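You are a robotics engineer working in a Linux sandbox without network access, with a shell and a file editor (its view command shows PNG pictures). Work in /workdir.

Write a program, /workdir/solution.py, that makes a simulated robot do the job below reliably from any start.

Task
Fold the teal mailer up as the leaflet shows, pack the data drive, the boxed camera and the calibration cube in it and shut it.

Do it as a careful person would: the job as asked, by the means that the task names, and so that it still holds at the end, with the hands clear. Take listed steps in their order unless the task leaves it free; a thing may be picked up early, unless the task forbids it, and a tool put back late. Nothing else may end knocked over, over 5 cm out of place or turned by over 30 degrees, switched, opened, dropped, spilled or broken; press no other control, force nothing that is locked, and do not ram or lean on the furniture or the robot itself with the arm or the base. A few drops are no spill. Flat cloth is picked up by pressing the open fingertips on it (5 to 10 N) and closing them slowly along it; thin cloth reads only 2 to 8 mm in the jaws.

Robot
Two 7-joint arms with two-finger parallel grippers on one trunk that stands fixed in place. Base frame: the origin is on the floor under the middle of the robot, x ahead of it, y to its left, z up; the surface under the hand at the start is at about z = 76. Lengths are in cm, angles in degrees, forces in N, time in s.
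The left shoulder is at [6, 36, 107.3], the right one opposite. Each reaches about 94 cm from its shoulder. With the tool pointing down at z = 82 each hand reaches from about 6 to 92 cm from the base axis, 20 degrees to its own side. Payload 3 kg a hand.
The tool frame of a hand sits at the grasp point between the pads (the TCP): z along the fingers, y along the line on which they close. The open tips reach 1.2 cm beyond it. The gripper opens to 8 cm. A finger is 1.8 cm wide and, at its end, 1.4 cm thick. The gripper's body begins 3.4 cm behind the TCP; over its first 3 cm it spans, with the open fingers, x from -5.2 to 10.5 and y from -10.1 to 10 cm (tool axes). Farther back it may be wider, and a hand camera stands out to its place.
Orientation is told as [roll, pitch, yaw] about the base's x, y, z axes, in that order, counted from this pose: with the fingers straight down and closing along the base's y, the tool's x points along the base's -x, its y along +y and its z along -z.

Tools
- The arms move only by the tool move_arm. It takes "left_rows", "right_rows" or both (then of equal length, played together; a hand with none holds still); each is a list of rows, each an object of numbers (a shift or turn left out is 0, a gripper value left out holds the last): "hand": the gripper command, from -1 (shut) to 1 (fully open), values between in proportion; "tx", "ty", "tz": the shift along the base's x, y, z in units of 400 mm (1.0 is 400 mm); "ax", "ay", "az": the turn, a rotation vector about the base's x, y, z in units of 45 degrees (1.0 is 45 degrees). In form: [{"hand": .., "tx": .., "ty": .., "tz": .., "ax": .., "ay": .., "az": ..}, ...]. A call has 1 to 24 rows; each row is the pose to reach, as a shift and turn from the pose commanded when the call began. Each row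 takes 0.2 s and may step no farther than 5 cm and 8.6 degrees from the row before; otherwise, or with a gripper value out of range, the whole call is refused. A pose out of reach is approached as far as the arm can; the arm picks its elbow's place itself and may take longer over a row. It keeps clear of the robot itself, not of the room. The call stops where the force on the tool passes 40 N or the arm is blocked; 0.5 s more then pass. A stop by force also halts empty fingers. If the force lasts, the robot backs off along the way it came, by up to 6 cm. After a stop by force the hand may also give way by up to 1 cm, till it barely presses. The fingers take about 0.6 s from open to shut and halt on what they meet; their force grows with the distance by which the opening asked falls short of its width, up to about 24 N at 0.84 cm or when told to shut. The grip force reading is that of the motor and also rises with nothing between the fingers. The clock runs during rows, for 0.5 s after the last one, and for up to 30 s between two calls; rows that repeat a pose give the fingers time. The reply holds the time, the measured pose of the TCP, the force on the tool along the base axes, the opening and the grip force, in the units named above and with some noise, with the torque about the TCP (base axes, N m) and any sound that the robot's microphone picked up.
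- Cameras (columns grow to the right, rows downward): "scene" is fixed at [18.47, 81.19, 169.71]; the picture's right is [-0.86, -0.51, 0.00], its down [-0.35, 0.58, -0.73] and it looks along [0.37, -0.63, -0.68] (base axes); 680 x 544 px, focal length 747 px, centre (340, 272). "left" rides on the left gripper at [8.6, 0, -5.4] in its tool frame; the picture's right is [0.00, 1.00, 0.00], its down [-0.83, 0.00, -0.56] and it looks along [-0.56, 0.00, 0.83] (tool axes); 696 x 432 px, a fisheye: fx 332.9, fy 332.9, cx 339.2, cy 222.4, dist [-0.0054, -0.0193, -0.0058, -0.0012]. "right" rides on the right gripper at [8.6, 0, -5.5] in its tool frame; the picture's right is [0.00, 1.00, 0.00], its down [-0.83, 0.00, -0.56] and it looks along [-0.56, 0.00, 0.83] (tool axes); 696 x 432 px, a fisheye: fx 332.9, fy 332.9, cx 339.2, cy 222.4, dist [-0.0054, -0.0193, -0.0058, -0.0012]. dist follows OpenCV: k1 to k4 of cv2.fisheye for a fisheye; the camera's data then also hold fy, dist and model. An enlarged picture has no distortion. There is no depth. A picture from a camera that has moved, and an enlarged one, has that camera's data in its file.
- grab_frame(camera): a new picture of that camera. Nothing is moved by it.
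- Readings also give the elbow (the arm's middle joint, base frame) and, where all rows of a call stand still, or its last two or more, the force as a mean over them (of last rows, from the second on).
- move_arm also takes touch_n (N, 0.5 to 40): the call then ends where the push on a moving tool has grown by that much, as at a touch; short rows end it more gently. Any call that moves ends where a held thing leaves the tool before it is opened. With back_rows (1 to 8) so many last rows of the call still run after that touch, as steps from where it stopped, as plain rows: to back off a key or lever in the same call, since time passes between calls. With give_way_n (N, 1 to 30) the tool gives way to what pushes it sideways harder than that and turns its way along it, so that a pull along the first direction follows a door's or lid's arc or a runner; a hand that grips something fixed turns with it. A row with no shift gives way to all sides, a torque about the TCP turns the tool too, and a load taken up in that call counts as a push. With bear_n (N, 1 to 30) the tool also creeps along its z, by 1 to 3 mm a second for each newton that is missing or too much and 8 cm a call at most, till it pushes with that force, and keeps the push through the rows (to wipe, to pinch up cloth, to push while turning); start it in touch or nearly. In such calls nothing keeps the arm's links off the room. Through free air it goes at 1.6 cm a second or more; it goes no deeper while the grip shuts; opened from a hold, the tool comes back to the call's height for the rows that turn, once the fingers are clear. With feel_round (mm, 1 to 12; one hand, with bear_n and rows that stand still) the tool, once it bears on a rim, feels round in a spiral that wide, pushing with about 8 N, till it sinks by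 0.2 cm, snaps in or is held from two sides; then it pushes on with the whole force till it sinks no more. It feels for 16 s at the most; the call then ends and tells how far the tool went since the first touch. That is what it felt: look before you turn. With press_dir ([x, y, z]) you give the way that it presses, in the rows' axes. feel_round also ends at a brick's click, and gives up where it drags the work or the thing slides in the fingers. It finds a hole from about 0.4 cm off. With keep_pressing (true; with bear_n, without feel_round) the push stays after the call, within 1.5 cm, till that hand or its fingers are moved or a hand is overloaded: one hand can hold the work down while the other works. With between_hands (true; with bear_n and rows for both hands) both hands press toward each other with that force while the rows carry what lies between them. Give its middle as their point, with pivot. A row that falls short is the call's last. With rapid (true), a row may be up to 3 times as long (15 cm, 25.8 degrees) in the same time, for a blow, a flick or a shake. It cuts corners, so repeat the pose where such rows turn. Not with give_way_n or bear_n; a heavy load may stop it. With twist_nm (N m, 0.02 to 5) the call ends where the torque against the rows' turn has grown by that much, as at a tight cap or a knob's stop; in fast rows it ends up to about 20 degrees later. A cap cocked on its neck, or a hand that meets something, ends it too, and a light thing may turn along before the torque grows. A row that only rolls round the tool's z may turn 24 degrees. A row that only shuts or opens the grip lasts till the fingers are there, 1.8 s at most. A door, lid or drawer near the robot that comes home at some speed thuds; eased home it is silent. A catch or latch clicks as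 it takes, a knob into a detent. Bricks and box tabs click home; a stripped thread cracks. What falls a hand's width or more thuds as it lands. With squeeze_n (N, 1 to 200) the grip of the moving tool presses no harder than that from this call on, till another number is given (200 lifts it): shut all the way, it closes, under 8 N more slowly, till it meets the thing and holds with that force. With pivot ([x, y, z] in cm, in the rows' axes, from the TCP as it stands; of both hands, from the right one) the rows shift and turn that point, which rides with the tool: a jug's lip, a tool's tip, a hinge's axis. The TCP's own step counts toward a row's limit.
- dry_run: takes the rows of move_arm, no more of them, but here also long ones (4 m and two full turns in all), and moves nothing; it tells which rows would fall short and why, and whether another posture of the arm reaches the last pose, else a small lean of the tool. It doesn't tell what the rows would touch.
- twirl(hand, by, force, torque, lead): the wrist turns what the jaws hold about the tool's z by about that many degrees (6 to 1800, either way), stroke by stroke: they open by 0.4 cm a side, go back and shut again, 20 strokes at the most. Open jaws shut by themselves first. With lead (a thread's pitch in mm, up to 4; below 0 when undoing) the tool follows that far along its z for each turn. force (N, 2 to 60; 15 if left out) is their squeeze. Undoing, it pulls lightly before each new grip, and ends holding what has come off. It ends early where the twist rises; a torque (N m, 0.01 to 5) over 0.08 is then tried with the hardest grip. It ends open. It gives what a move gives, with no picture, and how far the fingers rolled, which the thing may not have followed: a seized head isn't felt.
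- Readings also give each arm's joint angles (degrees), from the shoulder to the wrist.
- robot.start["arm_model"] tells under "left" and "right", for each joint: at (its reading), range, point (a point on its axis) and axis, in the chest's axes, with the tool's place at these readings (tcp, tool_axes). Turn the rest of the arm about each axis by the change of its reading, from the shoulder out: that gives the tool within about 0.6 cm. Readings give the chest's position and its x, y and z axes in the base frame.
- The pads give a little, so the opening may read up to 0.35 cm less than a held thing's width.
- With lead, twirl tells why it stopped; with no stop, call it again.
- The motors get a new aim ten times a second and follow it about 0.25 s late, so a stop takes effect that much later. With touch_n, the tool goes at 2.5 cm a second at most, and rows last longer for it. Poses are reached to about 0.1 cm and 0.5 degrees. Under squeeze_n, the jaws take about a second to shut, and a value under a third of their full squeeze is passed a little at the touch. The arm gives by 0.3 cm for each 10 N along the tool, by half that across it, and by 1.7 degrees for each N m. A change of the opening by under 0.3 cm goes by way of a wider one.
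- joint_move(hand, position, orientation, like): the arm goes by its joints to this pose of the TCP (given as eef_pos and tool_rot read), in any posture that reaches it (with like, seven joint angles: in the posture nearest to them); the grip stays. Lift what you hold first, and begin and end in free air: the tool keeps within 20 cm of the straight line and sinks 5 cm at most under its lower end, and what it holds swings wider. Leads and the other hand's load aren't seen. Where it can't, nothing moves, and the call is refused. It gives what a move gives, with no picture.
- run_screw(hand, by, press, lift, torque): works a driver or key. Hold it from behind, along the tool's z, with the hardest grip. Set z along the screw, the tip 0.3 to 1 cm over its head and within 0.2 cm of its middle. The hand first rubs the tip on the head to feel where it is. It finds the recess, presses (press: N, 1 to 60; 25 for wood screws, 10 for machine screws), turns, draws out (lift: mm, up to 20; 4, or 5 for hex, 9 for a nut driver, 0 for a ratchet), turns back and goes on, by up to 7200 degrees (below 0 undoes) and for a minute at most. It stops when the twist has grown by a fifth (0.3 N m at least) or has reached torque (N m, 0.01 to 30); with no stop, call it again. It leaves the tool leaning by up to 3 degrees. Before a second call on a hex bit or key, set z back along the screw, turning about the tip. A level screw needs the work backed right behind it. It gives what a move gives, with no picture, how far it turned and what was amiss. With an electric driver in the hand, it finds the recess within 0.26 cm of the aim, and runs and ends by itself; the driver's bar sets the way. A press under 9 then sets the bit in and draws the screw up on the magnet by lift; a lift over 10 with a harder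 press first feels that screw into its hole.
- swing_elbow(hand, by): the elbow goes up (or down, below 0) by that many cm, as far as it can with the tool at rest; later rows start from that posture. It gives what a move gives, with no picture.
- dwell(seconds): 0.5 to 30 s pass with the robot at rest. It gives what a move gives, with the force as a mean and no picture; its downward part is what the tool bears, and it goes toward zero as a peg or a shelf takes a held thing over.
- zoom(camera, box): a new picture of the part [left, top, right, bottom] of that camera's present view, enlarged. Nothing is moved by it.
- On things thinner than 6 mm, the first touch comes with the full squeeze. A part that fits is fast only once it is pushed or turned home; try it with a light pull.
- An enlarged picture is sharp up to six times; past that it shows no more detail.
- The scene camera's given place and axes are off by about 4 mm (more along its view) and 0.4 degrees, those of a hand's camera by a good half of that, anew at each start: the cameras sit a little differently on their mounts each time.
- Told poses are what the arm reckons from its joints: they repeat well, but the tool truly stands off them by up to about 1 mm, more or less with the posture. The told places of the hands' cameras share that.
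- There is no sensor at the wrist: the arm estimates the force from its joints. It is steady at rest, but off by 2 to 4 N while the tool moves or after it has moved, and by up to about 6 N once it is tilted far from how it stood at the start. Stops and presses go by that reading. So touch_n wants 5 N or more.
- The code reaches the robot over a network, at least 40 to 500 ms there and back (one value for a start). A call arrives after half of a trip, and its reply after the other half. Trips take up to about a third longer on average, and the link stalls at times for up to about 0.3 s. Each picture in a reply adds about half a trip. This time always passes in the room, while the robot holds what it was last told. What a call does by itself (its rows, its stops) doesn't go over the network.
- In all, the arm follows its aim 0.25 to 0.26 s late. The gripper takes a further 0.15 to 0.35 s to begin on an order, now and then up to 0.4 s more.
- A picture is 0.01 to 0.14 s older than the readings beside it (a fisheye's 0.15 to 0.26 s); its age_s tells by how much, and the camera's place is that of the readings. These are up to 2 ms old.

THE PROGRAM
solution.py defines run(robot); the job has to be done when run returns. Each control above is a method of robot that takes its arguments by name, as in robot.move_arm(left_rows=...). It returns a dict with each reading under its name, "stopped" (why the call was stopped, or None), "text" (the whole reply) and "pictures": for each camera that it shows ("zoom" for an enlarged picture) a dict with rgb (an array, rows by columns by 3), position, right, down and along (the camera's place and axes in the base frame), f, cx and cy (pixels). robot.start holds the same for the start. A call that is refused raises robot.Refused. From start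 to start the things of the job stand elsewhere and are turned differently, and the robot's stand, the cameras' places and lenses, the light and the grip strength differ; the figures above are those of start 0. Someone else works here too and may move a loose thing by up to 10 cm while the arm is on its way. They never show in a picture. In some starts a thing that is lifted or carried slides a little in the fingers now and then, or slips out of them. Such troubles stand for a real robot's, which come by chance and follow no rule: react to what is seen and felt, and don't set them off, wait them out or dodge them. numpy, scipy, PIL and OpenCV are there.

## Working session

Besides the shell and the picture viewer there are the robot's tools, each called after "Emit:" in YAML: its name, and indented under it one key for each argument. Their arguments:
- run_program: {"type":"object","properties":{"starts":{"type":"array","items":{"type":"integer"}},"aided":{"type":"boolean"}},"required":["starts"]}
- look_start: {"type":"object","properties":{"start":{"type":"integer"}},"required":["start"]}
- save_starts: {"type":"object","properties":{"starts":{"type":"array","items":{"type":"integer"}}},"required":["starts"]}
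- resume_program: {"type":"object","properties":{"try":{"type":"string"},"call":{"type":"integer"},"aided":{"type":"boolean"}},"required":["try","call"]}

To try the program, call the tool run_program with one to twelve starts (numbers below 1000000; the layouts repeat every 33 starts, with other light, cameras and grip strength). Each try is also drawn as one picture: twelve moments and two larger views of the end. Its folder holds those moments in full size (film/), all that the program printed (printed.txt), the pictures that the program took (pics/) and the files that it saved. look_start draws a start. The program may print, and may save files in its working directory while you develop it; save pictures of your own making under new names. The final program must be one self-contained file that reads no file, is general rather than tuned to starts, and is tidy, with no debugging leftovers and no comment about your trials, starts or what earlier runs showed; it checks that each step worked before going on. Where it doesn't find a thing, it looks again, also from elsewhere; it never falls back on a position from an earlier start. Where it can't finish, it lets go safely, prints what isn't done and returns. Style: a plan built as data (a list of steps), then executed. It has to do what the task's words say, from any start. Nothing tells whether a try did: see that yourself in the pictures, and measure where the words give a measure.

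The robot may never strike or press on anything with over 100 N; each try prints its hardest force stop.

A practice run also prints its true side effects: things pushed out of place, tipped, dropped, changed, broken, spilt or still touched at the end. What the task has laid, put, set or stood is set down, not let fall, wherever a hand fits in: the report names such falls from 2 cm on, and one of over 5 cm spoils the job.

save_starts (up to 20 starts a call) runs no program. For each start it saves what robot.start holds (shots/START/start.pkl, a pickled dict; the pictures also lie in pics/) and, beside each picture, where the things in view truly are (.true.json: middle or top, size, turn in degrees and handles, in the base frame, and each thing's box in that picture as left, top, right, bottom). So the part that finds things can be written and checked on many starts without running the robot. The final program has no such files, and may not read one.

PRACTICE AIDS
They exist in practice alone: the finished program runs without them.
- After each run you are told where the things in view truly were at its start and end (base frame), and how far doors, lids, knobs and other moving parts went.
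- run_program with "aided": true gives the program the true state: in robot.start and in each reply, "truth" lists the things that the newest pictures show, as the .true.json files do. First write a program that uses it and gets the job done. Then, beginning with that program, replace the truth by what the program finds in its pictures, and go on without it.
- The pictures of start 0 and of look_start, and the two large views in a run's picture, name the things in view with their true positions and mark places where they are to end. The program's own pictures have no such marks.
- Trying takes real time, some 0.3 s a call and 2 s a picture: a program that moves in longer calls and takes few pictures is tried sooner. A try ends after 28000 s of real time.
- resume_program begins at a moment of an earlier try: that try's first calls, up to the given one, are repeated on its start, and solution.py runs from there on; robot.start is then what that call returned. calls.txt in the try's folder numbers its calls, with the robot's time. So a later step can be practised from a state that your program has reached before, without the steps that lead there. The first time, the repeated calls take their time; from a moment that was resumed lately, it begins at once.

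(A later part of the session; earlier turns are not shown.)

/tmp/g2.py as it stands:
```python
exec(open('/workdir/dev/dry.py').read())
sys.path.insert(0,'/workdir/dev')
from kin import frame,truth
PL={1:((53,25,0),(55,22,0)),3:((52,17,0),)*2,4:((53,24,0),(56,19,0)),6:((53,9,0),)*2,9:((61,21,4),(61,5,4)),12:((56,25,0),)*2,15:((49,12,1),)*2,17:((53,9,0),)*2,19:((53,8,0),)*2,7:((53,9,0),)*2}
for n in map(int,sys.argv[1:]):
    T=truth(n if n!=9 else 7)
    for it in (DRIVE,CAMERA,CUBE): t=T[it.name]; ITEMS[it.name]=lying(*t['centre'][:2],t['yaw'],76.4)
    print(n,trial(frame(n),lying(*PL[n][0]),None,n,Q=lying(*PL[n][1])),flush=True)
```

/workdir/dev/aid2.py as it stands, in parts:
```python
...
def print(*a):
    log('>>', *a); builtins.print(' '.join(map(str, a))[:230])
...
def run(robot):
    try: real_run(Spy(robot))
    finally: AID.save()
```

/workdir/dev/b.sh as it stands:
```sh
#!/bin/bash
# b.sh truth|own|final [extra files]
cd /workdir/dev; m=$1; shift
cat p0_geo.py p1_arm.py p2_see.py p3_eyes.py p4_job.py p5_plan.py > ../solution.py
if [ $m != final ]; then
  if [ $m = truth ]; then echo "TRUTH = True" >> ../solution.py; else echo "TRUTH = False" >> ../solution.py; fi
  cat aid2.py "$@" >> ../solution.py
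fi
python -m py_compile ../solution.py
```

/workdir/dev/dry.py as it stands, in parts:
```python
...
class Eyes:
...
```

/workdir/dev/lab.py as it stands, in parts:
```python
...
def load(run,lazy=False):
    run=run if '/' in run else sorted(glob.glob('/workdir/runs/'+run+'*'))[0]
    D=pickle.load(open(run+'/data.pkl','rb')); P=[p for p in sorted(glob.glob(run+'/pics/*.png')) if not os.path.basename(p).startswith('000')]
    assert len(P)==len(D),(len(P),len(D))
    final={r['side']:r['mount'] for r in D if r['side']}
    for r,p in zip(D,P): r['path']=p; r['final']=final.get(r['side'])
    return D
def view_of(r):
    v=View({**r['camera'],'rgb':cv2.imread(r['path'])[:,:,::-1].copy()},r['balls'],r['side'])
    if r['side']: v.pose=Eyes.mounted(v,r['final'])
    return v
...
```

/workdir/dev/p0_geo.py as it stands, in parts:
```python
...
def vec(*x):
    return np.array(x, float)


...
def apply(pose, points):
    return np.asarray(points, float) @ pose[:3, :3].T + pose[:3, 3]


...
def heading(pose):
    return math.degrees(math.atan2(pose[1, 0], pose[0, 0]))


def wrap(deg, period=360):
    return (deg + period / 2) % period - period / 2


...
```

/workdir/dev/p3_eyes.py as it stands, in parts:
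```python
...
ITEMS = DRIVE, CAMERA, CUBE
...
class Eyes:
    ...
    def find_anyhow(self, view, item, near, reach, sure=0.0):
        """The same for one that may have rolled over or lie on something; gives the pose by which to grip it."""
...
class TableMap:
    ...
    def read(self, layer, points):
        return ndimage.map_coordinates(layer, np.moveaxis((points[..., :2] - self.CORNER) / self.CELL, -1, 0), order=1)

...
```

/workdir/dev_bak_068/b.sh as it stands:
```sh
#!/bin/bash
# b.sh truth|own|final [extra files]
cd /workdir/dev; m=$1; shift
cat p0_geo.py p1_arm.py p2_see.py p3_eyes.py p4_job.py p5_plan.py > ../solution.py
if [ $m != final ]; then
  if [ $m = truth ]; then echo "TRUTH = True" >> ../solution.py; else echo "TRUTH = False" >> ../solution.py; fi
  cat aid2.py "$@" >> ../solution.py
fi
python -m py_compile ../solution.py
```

```bash
cd /workdir/dev; grep -n "^class \|    def " p4_job.py; sed -n '/^class Packing/,/^class Job/p' p4_job.py; cat p5_plan.py
```

```text
5:class Bench:
8:    def __init__(self, robot):
17:    def world(self, stops):
20:    def go(self, side, *stops, **options):
23:    def go_both(self, paths, **options):
27:    def at(self, side):
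30:    def prepare(self, side, *stops, beside=()):
33:    def touch_down(self, side, depth, force=8.0, step=0.3):
37:    def pinch(self, side):
40:    def vantage(self, side, target, attitude, height):
45:    def lookout(self, side):
50:    def reachable(self, side, pose):
53:    def aside(self, side):
57:    def peer(self, poses):
63:    def rest(self, *sides):
69:    def look(self, *creases):
86:    def survey(self):
103:    def glance(self, side):
108:    def press(self, side, attitude, u, v, force, beside=()):
120:    def slide(self, side, spot, way):
128:    def hold(self, side):
137:    def unhold(self):
144:    def let_go(self):
155:class Folding(Bench):
158:    def find_edge(self, side, spot):
160:        def lowest():
177:    def tipping_hand(self):
185:    def draw_nearer(self):
195:    def tip_base(self):
205:        def spot(depth, height):
208:        def hook(angle, gap=OPEN):
212:        def carry(base, front):
224:            def arc(angle, reach=radius):
248:    def drag(self, side, set_angle):
262:    def astray(self):
266:    def handy(self):
271:    def fetch(self):
278:        def grip(angle):
294:    def behind(side, end, reach, v, angle, tilt=0.0, inset=1.9, drop=1.9):
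301:    def front_wall(self):
303:        def at(angle):
318:    def back_wall(self):
322:        def at(angle, inset=1.9):
342:    def ear(self, s, wall):
349:        def at(angle):
370:    def right_back_wall(self):
372:        def at(angle):
384:    def side_wall(self, s):
394:        def rolled(angle):
397:        def up(angle, tip=0.0):
403:        def over(angle):
408:        def down(angle):
415:        def astride(angle, lean=40, opening=OPEN):
451:    def latch(self, side):
465:    def clicked(self, side):
468:    def doubled(self, side):
477:class Packing(Folding):
480:    def find(self, item):
494:    def way_to_grip(self, item, pose):
496:        def cost(choice):
506:    def grip_on(item, tilt):
510:    def holds(self, item):
513:    def clearance(self, item, points):
520:    def way_out(self, item, pose, tool):
538:    def pick(self, item, pose):
571:    def seat(self, item, grip, face):
579:    def lower(self, item, grip, face):
593:    def pack(self, item):
625:    def above_walls(pose):
629:    def put_back(self, item, way):
639:    def inside(self, pose):
642:    def packed(self, item):
648:class Job(Packing):
651:    def lid_axes(self, lid):
656:    def tuck_axes(self, lid, tuck):
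659:    def tuck_grip(self, side):
668:    def wing(self, s):
674:        def at(angle):
702:    def hold_box(self, s):
716:    def tuck(self):
722:        def at(k):
737:    def shut(self):
743:        def lid(angle):
746:        def on_tuck(angle, bent, r=3.5):
751:        def on_both(angle, bent):
755:        def on_lid(angle):
758:        def through(pose, *states):
777:    def is_shut(self):
class Packing(Folding):
    """From the tray into the box."""

    def find(self, item):
        """Looks for an item where it was last seen, where the first one lay, and then all over the table."""
        near = [self.things[item][:2, 3]] if item in self.things else []
        for x, y in near + self.tray + LOOKOUTS:
            self.peer({RIGHT: self.vantage(RIGHT, vec(x, y, TABLE), DOWN, 36)})
            view = self.eyes.grab(RIGHT)
            pose = (self.eyes.find_anyhow if item in self.fallen else self.eyes.find)(view, item, (x + 3, y), 24)
            if pose is not None:
                later = {other: self.eyes.find(view, other, pose[:2, 3], 18) for other in ITEMS[ITEMS.index(item) + 1:]}
                self.things = {thing: seen for thing, seen in {item: pose, **later}.items() if seen is not None}
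                self.tray = self.tray or [pose[:2, 3]]
                return pose
        raise Trouble("the %s was not found" % item.name)

    def way_to_grip(self, item, pose):
        """The turn of the item's axes and the tilt of the tool with which both it and its place are in reach."""
        def cost(choice):
            grip = self.grip_on(item, choice[1])
            ends = pose @ rz(choice[0]) @ grip, self.frame @ shift(*item.route[-1]) @ grip
            spare = min(self.arms.links[RIGHT].spare(end) for end in ends)
            overhang = max(0, self.bend["back"] + self.bend["lid"] - 92 - choice[1])
            return 40 * max(0, 1.5 - spare) + 10 * overhang + 5 * choice[1] + abs(wrap(heading(pose) + choice[0] - 10))

        return min(((spin, tilt) for spin in range(0, 360, item.period) for tilt in (0, 6, 12, 18)), key=cost)

    @staticmethod
    def grip_on(item, tilt):
        """The tool's pose in the axes of the item, whose origin is the middle of its underside."""
        return put(along_v(RIGHT, 0, -tilt), (-item.behind, 0, item.size[2] - item.depth))

    def holds(self, item):
        return abs(self.arms.width(RIGHT) - item.size[1]) < 0.45

    def clearance(self, item, points):
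        """How far each set of points is, at the least, from the box, its lid and the items that wait."""
        blocks = [(self.frame, (11.9, 19.4, 6.15)), (self.frame @ shift(6.2, 0, 0), (1.5, 26.2, 22))]
        blocks += [(pose, other.size) for other, pose in self.things.items() if other is not item]
        return np.min([(abs(apply(inv(pose), points)) - np.multiply(size, (0.5, 0.5, 1))).max(-1).min(-1)
                       for pose, size in blocks], 0)

    def way_out(self, item, pose, tool):
        """The shift of the item that gives the open hand room, or None if it has room or would gain none."""
        fingers = apply(tool, grid((0, 0, TIP), (HALF_PAD, (item.size[1] / 2 + 2.6) / 4, 0), (1, 4, 0)))
        hand = np.vstack([fingers, apply(tool, grid((2.65, 0, -3.4), (1.96, 2, 0), (4, 5, 0)))])
        rim = apply(pose, grid((0, 0, 0), np.divide(item.size, 8), (4, 4, 0)))
        snagged = self.snag is not None and np.linalg.norm((self.snag - pose)[:2, 3]) < 1
        if self.clearance(item, hand) > 0 and not snagged:
            return None
        ways = grid((0, 0, 0), (0.5, 0.5, 0), (18, 18, 0))[:, None]
        floor = self.map.amid if pose[2, 3] > TABLE + 0.1 else np.minimum(self.map.room, self.map.inward)
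        length = np.linalg.norm(ways[:, 0], axis=1)
        lack = np.maximum(0, 1 - self.clearance(item, hand + ways))
        lack += np.maximum(0, 1.2 - self.map.read(floor, np.vstack([fingers, rim]) + ways).min(1)) / 2
        for k in (0.25, 0.5, 0.75, 1):
            lack += np.maximum(0, min(0.5, self.clearance(item, rim)) - self.clearance(item, rim + k * ways))
        best = (10 * lack + length + 99 * (snagged & (length < 1.5))).argmin()
        return ways[best, 0, :2] if length[best] else None

    def pick(self, item, pose):
        """Grips the item; tells the tool's pose in the item's axes, and how its top looks from there."""
        arms = self.arms
        for attempt in range(6):
            spin, tilt = self.way_to_grip(item, pose)
            grip = self.grip_on(item, tilt)
            over = shift(0, 0, 9) @ pose @ rz(spin) @ grip
            if attempt == 0:
                arms.move(RIGHT, shift(0, 0, 14) @ over)
                arms.prepare(RIGHT, [over, shift(0, 0, -9) @ over, self.frame @ shift(-3, -19.5, 7) @ grip,
                                     self.frame @ shift(0, 0, 7) @ grip, self.frame @ grip])
            arms.move(RIGHT, *[(over, OPEN)] * 3)
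            last, pose = pose, self.eyes.find_anyhow(self.eyes.grab(RIGHT), item, pose[:2, 3], 11, 0.08)
            require(pose is not None, "the %s is no longer where it was" % item.name)
            spin += round(wrap(heading(last) - heading(pose)) / item.period) * item.period
            self.things[item] = pose
            goal = pose @ rz(spin) @ grip
            if np.linalg.norm((pose - last)[:3, 3]) < 1.5:
                way = self.way_out(item, pose, goal) if attempt < 4 else None
                if way is None:
                    break
                top = pose @ rz(spin) @ put(along_v(RIGHT, 0, -tilt), (0, 0, item.size[2] + HALF_PAD * sin(tilt)))
                self.slide(RIGHT, top, way)
                pose, self.snag = shift(*way, 0) @ pose, None
        arms.move(RIGHT, (shift(0, 0, 3.2) @ goal, item.size[1] + 1.6))
        self.snag = pose if arms.touch(RIGHT, goal, 9, 0.5) else None
        require(self.snag is None, "a finger met something beside the " + item.name)
        arms.jaws(RIGHT, 0)
        view, pose = self.eyes.grab(RIGHT), arms.pose(RIGHT) @ inv(grip)
        require(self.holds(item) and self.eyes.gripped(view, item, pose @ rz(-spin)),
                "the jaws did not close on the middle of the " + item.name)
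        return grip, self.eyes.learn(view, item, pose)

    def seat(self, item, grip, face):
        """The tool's pose in the item's axes, as the hand's camera now shows it."""
        self.go(RIGHT, *[self.at(RIGHT)] * 2)
        view, tool = self.eyes.grab(RIGHT), self.arms.pose(RIGHT)
        pose = self.eyes.held(view, face, tool @ inv(grip))
        require(pose is not None and self.holds(item), "the %s has slid too far in the jaws" % item.name)
        return inv(pose) @ tool

    def lower(self, item, grip, face):
        """Lowers the item into the box, a little to one side if it is blocked; tells the rest of the tool's way."""
        for side in (0, -1, 1):
            grip = self.seat(item, grip, face)
            route = [shift(*np.multiply(item.leeway, side)) @ self.above_walls(shift(*point) @ grip)
                     for point in ((*item.route[0][:2], OVER_WALL), *item.route)]
            self.go(RIGHT, route[0])
            if not self.arms.touch(RIGHT, self.frame @ route[1], 10, 0.5):
                return route[2:]
            if side == 1 and apply(self.at(RIGHT) @ inv(grip), (0, 0, item.size[2]))[2] < WALL - 0.4:
                return []                   # it rests on another item and is still clear of the lid
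            self.go(RIGHT, route[0], step=2)
        raise Trouble("the %s does not go into the box" % item.name)

    def pack(self, item):
        """Carries the item low to the box's side, lifts it over the wall and sets it down inside."""
        self.unhold()
        self.go(LEFT, self.aside(LEFT))
        pose = self.find(item)
        if self.inside(pose):
            self.stowed.add(item)
            return
        grip, face = self.pick(item, pose)
        picked = self.at(RIGHT)
        lifted = shift(0, 0, 3.7) @ picked
        way = [picked, lifted, shift(0, min(0, -25.5 - picked[1, 3]), 0) @ lifted]
        way += [shift(u, v, 4.1) @ grip for u, v in ((1, -25.5), (-3, -19.5))]
        try:
            self.go(RIGHT, lifted, step=2)
            self.go(RIGHT, *way[2:], step=3)
            grip = self.seat(item, grip, face)
            way += [shift(u, v, OVER_WALL) @ grip for u, v in ((-3, -14), (-2, item.route[0][1]))]
            self.go(RIGHT, *way[-2:], step=3)
            self.glance(LEFT)
            rest = self.lower(item, grip, face)
        except Trouble:
            self.put_back(item, way)
            raise
        for stop in rest:
            self.go(RIGHT, stop, step=0.6)
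        self.arms.jaws(RIGHT, item.size[1] + 0.6)
        self.things[item], down = self.frame @ shift(*item.route[-1]), self.at(RIGHT)
        self.go(RIGHT, shift(0, 0, 6) @ down, shift(-3, 0, 8) @ down, step=2)
        self.go(RIGHT, shift(-8, -4, 22) @ grip)

    @staticmethod
    def above_walls(pose):
        """This pose of the tool, raised if the gripper's body would be down on the walls."""
        return shift(0, 0, max(0, 1.85 + abs(pose[2, 0]) * 2 - apply(pose, (0, 0, TIP))[2])) @ pose

    def put_back(self, item, way):
        """Takes the item back the way that it came and sets it down, if it is still in the jaws."""
        self.arms.aim[RIGHT] = self.arms.pose(RIGHT)
        if self.holds(item):
            reached = np.argmin([np.linalg.norm((stop - self.at(RIGHT))[:3, 3]) for stop in way[1:]]) + 1
            self.go(RIGHT, *way[reached:0:-1], step=3)
            self.arms.touch(RIGHT, self.frame @ way[0], 8, 0.5)
        self.things[item] = self.arms.pose(RIGHT)
        self.fallen.add(item)

    def inside(self, pose):
        return pose is not None and (abs(apply(inv(self.frame), pose[:3, 3])[:2]) < (4.5, 7.5)).all()

    def packed(self, item):
        """Whether the item has been seen in the box."""
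        return item in self.stowed or any(self.inside(self.eyes.find(view, item, self.frame[:2, 3], 8))
                                          for view in self.views)


class Job(Packing):


# ---------------------------------------------------------------- the plan

# act does a step; the creases are measured after it (None: no look is needed); done is its check.
Step = namedtuple("Step", "text act creases done")
TRIES = 6


def make_plan(job):
    def bent(name, least, most=180):
        return lambda: least <= job.bend[name] <= most

    def do(action, *arguments):
        return lambda: action(*arguments)

    walls = ["front", "back"]
    plan = [
        Step("find the blank", job.survey, None, lambda: job.map is not None),
        Step("break the creases of the front and back walls", job.tip_base, walls, bent("front", 20)),
        Step("stand the front wall up", job.front_wall, ["front"], bent("front", 80)),
        Step("stand the back wall up", job.back_wall, ["back"], bent("back", 78)),
    ]
    plan += [Step("fold the %s %s ear in" % (NAME[s], wall), do(job.ear, s, wall), [wall, (wall + " ear", s)],
                  bent((wall + " ear", s), 75)) for s in (RIGHT, LEFT) for wall in ("back", "front")]
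    plan += [Step("bring the back wall upright", job.right_back_wall, ["back"], bent("back", 84))]
    plan += [Step("fold the %s side wall over and lock it" % NAME[s], do(job.side_wall, s), [("outer", s)],
                  lambda s=s: job.clicked(s) and job.doubled(s)) for s in (LEFT, RIGHT)]
    plan += [Step("set the box handy for packing", job.fetch, [], job.handy)]
    plan += [Step("pack the " + item.name, do(job.pack, item), [], do(job.packed, item)) for item in ITEMS]
    plan += [Step("fold the %s wing in" % NAME[s], do(job.wing, s), [("wing", s)], bent(("wing", s), 75))
             for s in (LEFT, RIGHT)]
    plan += [Step("bend the tuck", job.tuck, ["tuck"], bent("tuck", 28)),
             Step("shut the lid with the tuck inside", job.shut, ["lid", "tuck"], job.is_shut)]
    return plan


def carry_out(job, step, refused):
    """Does a step, and does it again from a new look till its check holds."""
    for job.attempt in range(TRIES):
        if step.done():
            return True
        try:
            if job.place is not None and job.bend["front"] > 20 and job.astray():
                job.fetch()
            else:
                step.act()
        except (Trouble, refused) as trouble:
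            print("%s: %s" % (step.text, trouble))
            job.let_go()
        if step.creases is not None:
            job.look(*step.creases)
    return step.done()


def run(robot):
    job = Job(robot)
    plan = make_plan(job)
    for number, step in enumerate(plan):
        try:
            if carry_out(job, step, robot.Refused):
                continue
        except (Trouble, robot.Refused, ValueError) as trouble:
            print("%s: %s" % (step.text, trouble))
        job.let_go()
        print("Not done: " + "; ".join(left.text for left in plan[number:]))
        return
    print("The mailer is folded, packed and shut.")
```

```bash
cd /workdir/dev; cat aid2.py; cat mkres.py; cat res.py; cat lab.py; cat x_drag.py; cat /tmp/hv3.py; ls /workdir; ls /workdir/tries 2>/dev/null | tail
```

```text
# DEV SHIM
import pickle, builtins, traceback
np.set_printoptions(precision=2, suppress=True, linewidth=190)
LOG = open('log.txt', 'w')
def log(*a): builtins.print(*a, file=LOG, flush=True)
def print(*a):
    log('>>', *a); builtins.print(' '.join(map(str, a))[:230])
TN = {'front': 'front wall', 'back': 'back wall', 'lid': 'lid', 'tuck': 'tuck'}
for _s in (1, -1):
    for _k, _n in (('front ear', 'front ear'), ('back ear', 'back ear'), ('wing', 'lid wing'), ('outer', 'outer wall'), ('top', 'wall top'), ('inner', 'inner wall')):
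        TN[_k, _s] = NAME[_s] + ' ' + _n
SHORT = {k: (k[0].upper() if isinstance(k, str) else 'LR'[k[1] < 0] + ''.join(w[0] for w in k[0].split())) for k in TN}
SHORT['lid'] = 'Lid'
PIV = {'front ear': -8.62, 'back ear': 8.62, 'wing': 16.78}
class Aid:
    def __init__(s): s.T = {}; s.ang = {}; s.seen = {}; s.frame = np.eye(4); s.n = 0; s.data = []; s.snaps = []; s.qs = []; s.job = None; s.step = ''
    def take(s, r):
        if 'truth' not in r: return
        s.seen = {t['name']: t for t in r['truth']}; s.T.update(s.seen)
        for k, n in TN.items():
            for t in r['truth']:
                if t['name'] == 'teal mailer ' + n or (k == 'tuck' and 'tuck' in t['name']): s.ang[k] = t.get('now', 0); s.seen[k] = t
        s.fit()
    def fit(s):
        if 'teal mailer' not in s.seen: return s.frame
        m = s.T['teal mailer']; P = unfold(s.ang); a = []; b = []
        for k, (par, pt, ax, _) in PANELS.items():
            if k in s.seen and (par == 'base' or par in s.seen and abs(s.ang.get(par, 0)) < 0.3 and abs(P[par][2, 2] - 1) < 1e-4 and s.seen[k]['pivot'][2] < 76.5):
                a.append((PIV.get(k[0], pt[0]), pt[1])); b.append(s.seen[k]['pivot'][:2])
        yaw = m['yaw'] + 90; c = vec(*m['centre'][:2])
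        if len(a) >= 2 and not m.get('tilt'):
            a = np.array(a); b = np.array(b); da = a - a.mean(0); db = b - b.mean(0)
            yaw = math.degrees(math.atan2((da[:, 0] * db[:, 1] - da[:, 1] * db[:, 0]).sum(), (da * db).sum()))
            c = np.mean(b, 0) - rz(yaw)[:2, :2] @ np.mean(a, 0)
        s.frame = shift(*c, 76.0) @ rz(yaw)
        return s.frame
    def angles(s, ang=None):
        ang = s.ang if ang is None else ang
        return ' '.join(f"{SHORT[k]}{'=' if k in s.seen or ang is not s.ang else '?'}{ang[k]:.0f}" for k in TN if abs(ang.get(k, 0)) > 2.4)
    def item(s, item):
        t = s.T.get(item.name)
        return None if t is None else shift(*t['centre'][:2], t['centre'][2] - item.size[2] / 2) @ rz(t['yaw'])
    def call(s, name, kw, r):
        s.n += 1; s.take(r); j = s.job
        if 'left_eef_pos' not in r or j is None or j.frame is None: return
        j.arms.reading = r; G = j.frame
        fr = [f.name for f in traceback.extract_stack() if f.name in vars(Folding) or f.name in vars(Packing) or f.name in vars(Job) or f.name in ('press', 'look', 'unhold', 'let_go', 'survey', 'slide')]
        out = f"#{s.n} {r['time']:.0f}s {fr[-1] if fr else ''} {name[:5] if name != 'move_arm' else ''}"
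        for h in NAME:
            if NAME[h] + '_rows' in kw or kw.get('hand') == NAME[h] or j.holder == h:
                out += f" {'LR'[h<0]}{apply(inv(G), j.arms.pose(h)[:3,3]).round(1)} F{(G[:3,:3].T@j.arms.force(h)).round(0)} g{j.arms.width(h):.2f} q6:{j.arms.joints(h)[5]:.0f}"
        (ca, ra), (cb, rb) = (j.arms.links[h].balls(j.arms.joints(h)) for h in NAME); cl = (np.linalg.norm(ca[:, None] - cb, axis=2) - ra[:, None] - rb).min()
        if cl < 9: out += f" cl{cl:.1f}"
        if 'reach' in r['text']: out += f" q{j.arms.joints(1).round()}{j.arms.joints(-1).round()}"
        d = inv(G) @ s.frame; out += f" | {s.angles()} | d{d[0,3]:.2f},{d[1,3]:.2f},{heading(d):.1f}"
        if s.T.get('teal mailer', {}).get('tilt'): out += f" tilt{s.T['teal mailer']['tilt']}"
        if fr and fr[-1] in ('pack', 'pick', 'seat', 'put_back', 'lower'):
            for it in (DRIVE, CAMERA, CUBE):
                if it.name in s.seen and np.linalg.norm((s.item(it) - j.arms.pose(RIGHT))[:3, 3]) < 4.5:
                    out += f" inhand{apply(inv(j.arms.pose(RIGHT)), s.T[it.name]['centre'])} t{s.T[it.name].get('tilt')}"
        if r.get('stopped'): out += ' STOP ' + r['stopped'][:110]
        for l in r['text'].split('\n'):
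            if l.startswith('heard') or 'reach' in l: out += ' ' + l[:200]
        log(out.replace('. ', ' ').replace('.]', ']').replace('[ ', '[').replace('  ', ' '))
        s.qs.append((s.n, j.arms.joints(1), j.arms.joints(-1), 'other arm' in r['text']))
        s.snaps.append((str(s.n), s.frame, dict(s.ang), {h: (j.arms.pose(h), j.arms.width(h)) for h in NAME}, {k: v for k, v in s.T.items() if 'foot_top_z' in v}))
    def save(s):
        pickle.dump(s.qs, open('qs.pkl', 'wb')); pickle.dump(s.snaps, open('snaps.pkl', 'wb')); pickle.dump(s.data, open('data.pkl', 'wb'))
AID = Aid()
class Spy:
    def __init__(s, robot): s.r = robot; s.start = robot.start; s.Refused = robot.Refused; AID.take(robot.start)
    def __getattr__(s, name):
        def f(**kw):
            r = getattr(s.r, name)(**kw); AID.call(name, kw, r); return r
        return f
RealEyes = Eyes
_align = Print.align
def align(*a):
    r = _align(*a); SCORES.append(r); return r
SCORES = []; Print.align = align
class Eyes(RealEyes):
    def grab(s, side=None):
        v = RealEyes.grab(s, side); j = AID.job
        fr = [f.name for f in traceback.extract_stack()][-3:-1]
        v.record = dict(n=AID.n, step=AID.step, by=fr, side=side, camera={k: x for k, x in v.picture.items() if k != 'rgb'}, balls=s.arms.balls(), mount=s.mounts.get(side), frame=AID.frame, ang=dict(AID.ang),
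                        seen=[k for k in AID.seen], things={k: t for k, t in AID.T.items() if 'foot_top_z' in t}, belief=(j.frame, dict(j.bend)), tools={h: s.arms.pose(h) for h in NAME})
        AID.data.append(v.record)
        return v
    def measure(s, views, frame, bend, creases):
        for v in views: v.record.update(frame=AID.frame, ang=dict(AID.ang), creases=creases)
        if TRUTH: return AID.frame, {**bend, **AID.ang}
        st = RealEyes.measure(s, views, frame, bend, creases)
        if st is None: log('>> MEASURE FAILED')
        return st
    def confirms(s, view, frame, bend):
        ok = RealEyes.confirms(view, frame, bend); d = np.linalg.norm((AID.frame - frame)[:2, 3])
        if ok != (d < 1): log('>> CONFIRMS', ok, 'at', d)
        return d < 1 if TRUTH else ok
    def find_anyhow(s, view, item, near, reach, *a):
        p = RealEyes.find_anyhow(s, view, item, near, reach, *a); s.score = max(x[0] for x in SCORES[-12:]); return s.report(p, item, reach)
    def find(s, view, item, near, reach):
        p = RealEyes.find(s, view, item, near, reach); s.score = max(x[0] for x in SCORES[-4:]); return s.report(p, item, reach)
    def report(s, p, item, reach):
        T = AID.item(item)
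        if p is not None and T is not None:
            d = inv(T) @ p; log('   find', item.name, reach, round(s.score, 2), d[:3, 3], round(wrap(heading(d), 180), 1), 'pitch', round(-p[2, 0] * 57), AID.T[item.name].get('tilt'))
            if np.linalg.norm(d[:2, 3]) > 0.6: log('>> FOUND OFF', item.name, reach, s.score, d[:3, 3])
        else: log('   find', item.name, reach, round(s.score, 2), p is not None)
        return p
    def gripped(s, view, item, pose):
        ok = RealEyes.gripped(view, item, pose); log('   gripped', ok, round(SCORES[-1][0], 2), (SCORES[-1][1] - pose)[:3, 3]); return ok
    def held(s, view, face, pose):
        p = RealEyes.held(view, face, pose); s.score = SCORES[-1][0]
        if p is not None:
            d = inv(pose) @ p; log('>> slid' if np.linalg.norm(d[:3, 3]) > .4 else '   held', round(s.score, 2), d[:3, 3], rotvec(np.eye(4), d))
        else: log('>> HELD LOST', s.score)
        return p
real_run, real_carry, real_init = run, carry_out, Bench.__init__
def init(s, robot): real_init(s, robot); AID.job = s
Bench.__init__ = init
RESUME = None
STATES = {}
def plain(k): return k.name if isinstance(k, Item) else k
def carry_out(job, step, refused):
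    global RESUME
    if RESUME:
        if step.text != RESUME['step']: return True
        R, RESUME = RESUME, None
        job.frame, job.bend, job.place, job.holder, job.resting, job.clicks_before = R['job']
        job.things = {it: R['things'][it.name] for it in (DRIVE, CAMERA, CUBE) if it.name in R['things']}
        job.map = TableMap.__new__(TableMap); job.map.__dict__.update(R['map'])
        job.eyes.__dict__.update(R['eyes']); job.arms.aim, job.arms.gap, job.arms.clicks = R['arms']
        AID.T, AID.ang, AID.frame, AID.n = R['aid']; job.arms.reading = {**R['reading'], **job.arms.reading}
    if job.map is not None:
        import copy
        STATES[step.text] = copy.deepcopy(dict(step=step.text, job=(job.frame, job.bend, job.place, job.holder, job.resting, job.clicks_before), things={k.name: v for k, v in job.things.items()},
            map={k: v.astype(np.float16).astype(np.float32) for k, v in vars(job.map).items()}, eyes={k: v for k, v in vars(job.eyes).items() if k not in ('robot', 'arms')}, arms=(job.arms.aim, job.arms.gap, job.arms.clicks), aid=(AID.T, AID.ang, AID.frame, AID.n),
            reading={k: v for k, v in job.arms.reading.items() if k not in ('pictures', 'truth')}))
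        pickle.dump(STATES, open('states.pkl', 'wb'))
    AID.step = step.text; log('=====', step.text); ok = real_carry(job, step, refused); AID.save()
    if job.frame is not None:
        d = inv(AID.frame) @ job.frame
        log('----', ok, 'at', AID.frame[:2, 3], round(heading(AID.frame), 1), f'err {d[0,3]:.2f},{d[1,3]:.2f},{heading(d):.1f}', 'true', AID.angles(), '|| est', AID.angles(job.bend), [(it.name[-4:], apply(inv(AID.frame), AID.item(it)[:3, 3]).round(1).tolist(), round(heading(inv(AID.frame) @ AID.item(it)))) for it in (DRIVE, CAMERA, CUBE) if job.things and AID.item(it) is not None])
    return ok
def run(robot):
    try: real_run(Spy(robot))
    finally: AID.save()
import sys,pickle,zlib,base64
S=pickle.load(open(sys.argv[1]+'/states.pkl','rb')); k=[k for k in S if sys.argv[2] in k][0]; R=S[k]
open('/tmp/res.py','w').write('import zlib, base64\nRESUME = pickle.loads(zlib.decompress(base64.b64decode(%r)))\n'%base64.b64encode(zlib.compress(pickle.dumps(R),9)).decode())
print(k,'call',R['aid'][3])
import sys,glob,re
# compact summary of runs
for run in sorted(sum([glob.glob('/workdir/runs/'+a+'*') for a in sys.argv[1:]],[])):
    L=open(run+'/log.txt').read().split('\n'); out=[]; step=''
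    for l in L:
        if l.startswith('====='): step=l[6:]
        if l.startswith('>>'): out.append('   '+l[:210])
        if l.startswith('----') and 'est' in l:
            e=[float(x) for x in re.search(r'err (\S+)',l)[1].split(',')]
            T=dict((k,int(v)) for k,v in re.findall(r'(\w+)=(-?\d+)',l.split('||')[0])); E=dict((k,int(v)) for k,v in re.findall(r'(\w+)=(-?\d+)',l.split('||')[1]))
            bad=[f'{k}{T[k]}/{E.get(k,0)}' for k in T if abs(T[k]-E.get(k,0))>(2 if k=='B' else 12 if k[1:] in('o','t','i','fe') else 5)]
            if max(map(abs,e[:2]))>.28 or abs(e[2])>1 or bad: out.append(f'   ? {step[:26]} {e} {bad}')
            last=l
    print(run.split('/')[-1],re.search(r'at \[.*?\] \S+',last)[0],last[last.find('[('):].replace(' ','') if '[(' in last else ''); print('\n'.join(out))
import pickle, json, time, sys
for f in ('p0_geo.py','p1_arm.py','p2_see.py','p3_eyes.py'): exec(open('/workdir/dev/'+f).read())
np.set_printoptions(precision=2,suppress=True,linewidth=170)
NOBALLS=(np.array([[0,0,900.]]),np.array([1.]))
def draw(view,outs,scale=2,crop=True):
    im=cv2.resize(view.picture['rgb'],None,fx=scale,fy=scale,interpolation=cv2.INTER_CUBIC)[:,:,::-1].copy(); allp=[]
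    for o,parts in outs:
        P=o.place(parts)[o.keep]; c,r=view.project(P); ok=o.support(); allp.append(np.c_[c,r])
        for x,y,g,f in zip(c,r,ok,o.found): cv2.circle(im,(int(x*scale),int(y*scale)),1,(0,255,0) if g else (0,0,255) if not f else (0,255,255),-1)
    if crop and len(np.vstack(allp)):
        a=np.vstack(allp); lo=np.maximum(0,(a.min(0)-25)*scale).astype(int); hi=((a.max(0)+25)*scale).astype(int); im=im[lo[1]:hi[1],lo[0]:hi[0]]
    return im
def sheet(ims,cols,w,path='/tmp/m.png'):
    ims=[cv2.resize(i,None,fx=min(w/i.shape[1],w/i.shape[0]),fy=min(w/i.shape[1],w/i.shape[0]),interpolation=cv2.INTER_AREA) for i in ims]; rows=[]
    for k in range(0,len(ims),cols):
        h=max(i.shape[0] for i in ims[k:k+cols]); R=np.zeros((h,w*cols,3),np.uint8)
        for j,i in enumerate(ims[k:k+cols]): R[:i.shape[0],j*w:j*w+min(w,i.shape[1])]=i[:,:w]
        rows.append(R)
    cv2.imwrite(path,np.vstack(rows))
import glob,os
def load(run,lazy=False):
    run=run if '/' in run else sorted(glob.glob('/workdir/runs/'+run+'*'))[0]
    D=pickle.load(open(run+'/data.pkl','rb')); P=[p for p in sorted(glob.glob(run+'/pics/*.png')) if not os.path.basename(p).startswith('000')]
    assert len(P)==len(D),(len(P),len(D))
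    final={r['side']:r['mount'] for r in D if r['side']}
    for r,p in zip(D,P): r['path']=p; r['final']=final.get(r['side'])
    return D
def view_of(r):
    v=View({**r['camera'],'rgb':cv2.imread(r['path'])[:,:,::-1].copy()},r['balls'],r['side'])
    if r['side']: v.pose=Eyes.mounted(v,r['final'])
    return v
def mapim(M,frames=(),pts=None):
    im=np.dstack([np.clip(M.room*25,0,255),np.clip(M.inward*60,0,120),(M.room==0)*200]).astype(np.uint8); im=cv2.resize(im,None,fx=2,fy=2)
    for F,col in frames:
        for _,_,_,o in PANELS.values():
            c=(apply(F,[(*p,0) for p in o])[:,:2]-M.CORNER)/M.CELL*2; cv2.polylines(im,[c[:,::-1].astype(np.int32)],True,col,1)
    return im[::-1,::-1].copy()
def raw(run):
    run=sorted(glob.glob('/workdir/runs/'+run))[0]; V=[]
    for p in sorted(glob.glob(run+'/pics/*.png')):
        if os.path.basename(p).startswith('000'): continue
        V.append(p)
    return V
def rview(p):
    c=json.load(open(p[:-4]+'.json')); c=c.get('camera',c) if isinstance(c.get('camera'),dict) else c
    v=View({**c,'rgb':cv2.imread(p)[:,:,::-1].copy()},NOBALLS,1 if 'left' in p[-9:] else -1 if 'right' in p[-10:] else None); return v
def real_run(robot):
    j = Job(robot); A = j.arms; AID.job = j
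    def tr(n): t = AID.T[n]; return t['centre'], t['yaw'], t.get('tilt')
    if robot.start['time'] > 100:
        j.frame = lying(51, 23, 0)
        A.move(RIGHT, *[(j.vantage(RIGHT, vec(56, -2, TABLE), DOWN, 30), OPEN)] * 2); j.eyes.grab(RIGHT)
        for it, way, f in ((DRIVE, (2.5, -1), 6), (DRIVE, (-1, -2), 10), (CAMERA, (-1, -1.5), 8), (CUBE, (0, -3), 6)):
            P = AID.item(it); top = put(rz(60) @ DOWN, apply(P, (0, 0, it.size[2])))
            A.move(RIGHT, (shift(0, 0, 8) @ top, 0.0), (shift(0, 0, 8) @ top, 0.0), shift(0, 0, 0.8) @ top); a = tr(it.name)
            A.touch(RIGHT, shift(0, 0, -1) @ top, 6)
            A.play({RIGHT: [A.aim[RIGHT]] * 3 + [shift(*way, 0) @ A.aim[RIGHT]]}, step=0.4, bear_n=f, press_dir=[0, 0, -1]); F = A.force(RIGHT)
            A.rise(RIGHT, 10); j.eyes.grab(RIGHT)
            builtins.print(it.name, way, a, tr(it.name), F, tr('post tray'))
    else:
        A.move_both({side: [(put(DOWN, (44, 14 + side * 19, 108), (0, 0, 0)), OPEN)] * 3 for side in NAME}); j.eyes.grab(LEFT); j.eyes.grab()
        j.frame = AID.frame
        for goal, f in ((lying(60, 27, 20), 10), (lying(55, 22, 0), 20)):
            spot = put(along_v(LEFT, 0), (4, 0, CARD + 0.8)); F0 = j.frame
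            j.go(LEFT, shift(0, 0, 12) @ spot, spot); j.touch_down(LEFT, 2)
            at = j.at(LEFT); A.play({LEFT: [A.aim[LEFT]] * 3 + [goal @ at]}, step=0.7, swing=2, bear_n=f, press_dir=[0, 0, -1]); F = A.force(LEFT)
            A.rise(LEFT, 20); j.eyes.grab(LEFT); j.eyes.grab(); j.frame = AID.frame
            builtins.print(F0[:2, 3], heading(F0), goal[:2, 3], heading(goal), '->', AID.frame[:2, 3], heading(AID.frame), F, AID.angles())
exec(open('/workdir/dev/lab.py').read())
from multiprocessing import Pool
FREE=ON_TABLE+((0,0,0.2,0,0,0),(0,0,0,4,0,0),(0,0,0,0,4,0))
def one(run):
    out=[]
    try: D=load(run)
    except Exception as e: return out
    for i,r in enumerate(D):
        if r['by'][-1]!='pick' or D[i-1]['by'][-1]!='find': continue
        it=[it for it in ITEMS if it.name in r['step']][0]; t=r['things'][it.name]; v=view_of(r)
        if it is CUBE: continue
        face=Print(drawn(it.drawing),CELL,it.size[2]); 
        p=Eyes.find(v,it._replace(like=0.5),vec(*t['centre'][:2]),5); l=face.align(v,p,ON_TABLE)[0]
        t0=time.time(); eye=v.pose[:3,3]; top=apply(p,(0,0,it.size[2])); up=(eye-top)/(eye-top)[2]
        l2,p2=max((face.align(v,shift(*up*(TABLE+0.9-p[2,3]))@p@turn((0,1,0),a,vec(0,0,it.size[2])),FREE) for a in (-10,10)),key=lambda x:x[0])
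        c=apply(p2,(0,0,it.size[2]/2))-t['centre']; c0=apply(p,(0,0,it.size[2]/2))-t['centre']
        out.append((it.name[-4:],run[-11:],round(l,2),round(l2,2),'flat',c0,'free',c,round(math.degrees(math.acos(min(1,p2[2,2])))),(p2[2,:2]*57).round(),'true',t.get('tilt'),round(time.time()-t0,2)))
    return out
runs=sorted(glob.glob('/workdir/runs/06[6-7]_*')+glob.glob('/workdir/runs/073_*'))
with Pool(2) as p: R=sum(p.map(one,runs),[])
for k in ('mera','rive'):
    X=[r for r in R if r[0]==k and not r[-2]]; print(k,len(X),'gain',np.percentile([r[3]-r[2] for r in X],[0,50,90,100]),'tilt',np.percentile([r[8] for r in X],[50,90,100]),'z',np.percentile([r[7][2] for r in X],[0,50,100]))
for r in R:
    if r[-2] or r[8]>4: print(*r)
__pycache__
dev
dev_bak_068
pics
runs
shots
solution.py
start0
```

```bash
cd /workdir/dev; ./b.sh own; cat > /tmp/hv4.py <<'E'
exec(open('/workdir/dev/lab.py').read())
from multiprocessing import Pool
def one(run):
    out=[]
    try: D=load(run)
    except Exception as e: return out
    E=Eyes(None,None)
    for i,r in enumerate(D):
        if r['by'][-1]!='pick' or D[i-1]['by'][-1]!='find': continue
        it=[it for it in ITEMS if it.name in r['step']][0]; t=r['things'][it.name]; v=view_of(r)
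        t0=time.time()
        p=E.find_anyhow(v,it,vec(*t['centre'][:2]),11,0.08)
        if p is None: out.append((it.name[-4:],run[-11:],None,t.get('tilt'))); continue
        c=apply(p,(0,0,it.size[2]/2))-t['centre']
        out.append((it.name[-4:],run[-11:],c,t.get('tilt'),round(-p[2,0]*57),round(wrap(heading(p)-t['yaw'],it.period),1),round(time.time()-t0,1)))
    return out
runs=sorted(glob.glob('/workdir/runs/06[6-7]_*')+glob.glob('/workdir/runs/073_*'))
with Pool(2) as p: R=sum(p.map(one,runs),[])
for k in ('mera','rive','cube'):
    X=[r for r in R if r[0]==k and not r[3] and r[2] is not None]; C=np.array([r[2] for r in X]); print(k,len(X),'maxerr',abs(C).max(0),'yaw',max(abs(r[5]) for r in X),'t',np.mean([r[6] for r in X]))
for r in R:
    if r[2] is None or r[3] or r[4] or abs(r[2]).max()>0.3: print(*r)
E
OMP_NUM_THREADS=1 timeout 560 python /tmp/hv4.py
```

```text
mera 23 maxerr [0.23 0.28 0.02] yaw 0.7 t 3.460869565217391
rive 21 maxerr [0.25 0.22 0.02] yaw 0.6 t 2.2142857142857144
cube 20 maxerr [0.36 0.28 0.02] yaw 1.0 t 2.3649999999999993
rive 066_start34 [-0.05  0.16  0.01] 8 -9 0.2 2.5
mera 073_start27 [-0.05  0.05  0.06] 12 8 -0.7 2.5
mera 073_start27 [ 0.37  0.05 -0.42] 12 10 -1.0 3.2
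mera 073_start27 [-0.1  -0.02  0.17] 12 7 -0.8 2.8
mera 073_start27 [-0.12 -0.03  0.16] 12 7 -0.9 3.2
mera 073_start27 [-0.13 -0.02  0.16] 12 7 -0.8 3.1
cube 073_start55 [ 0.36  0.07 -0.02] 0 0 -0.6 2.3
```

```bash
cd /workdir/dev; OMP_NUM_THREADS=1 timeout 500 python g2.py 0 3 2>&1 | tail -12
```

```text
0 (55,1,-16)(53,9,0)(53,9,0) 1.2s sLr:arm0.6 sRl:arm0.6
3 (59,31,-23)(52,17,0)(52,17,0) 1.1s sLr:arm0.6 sRl:arm0.6
```

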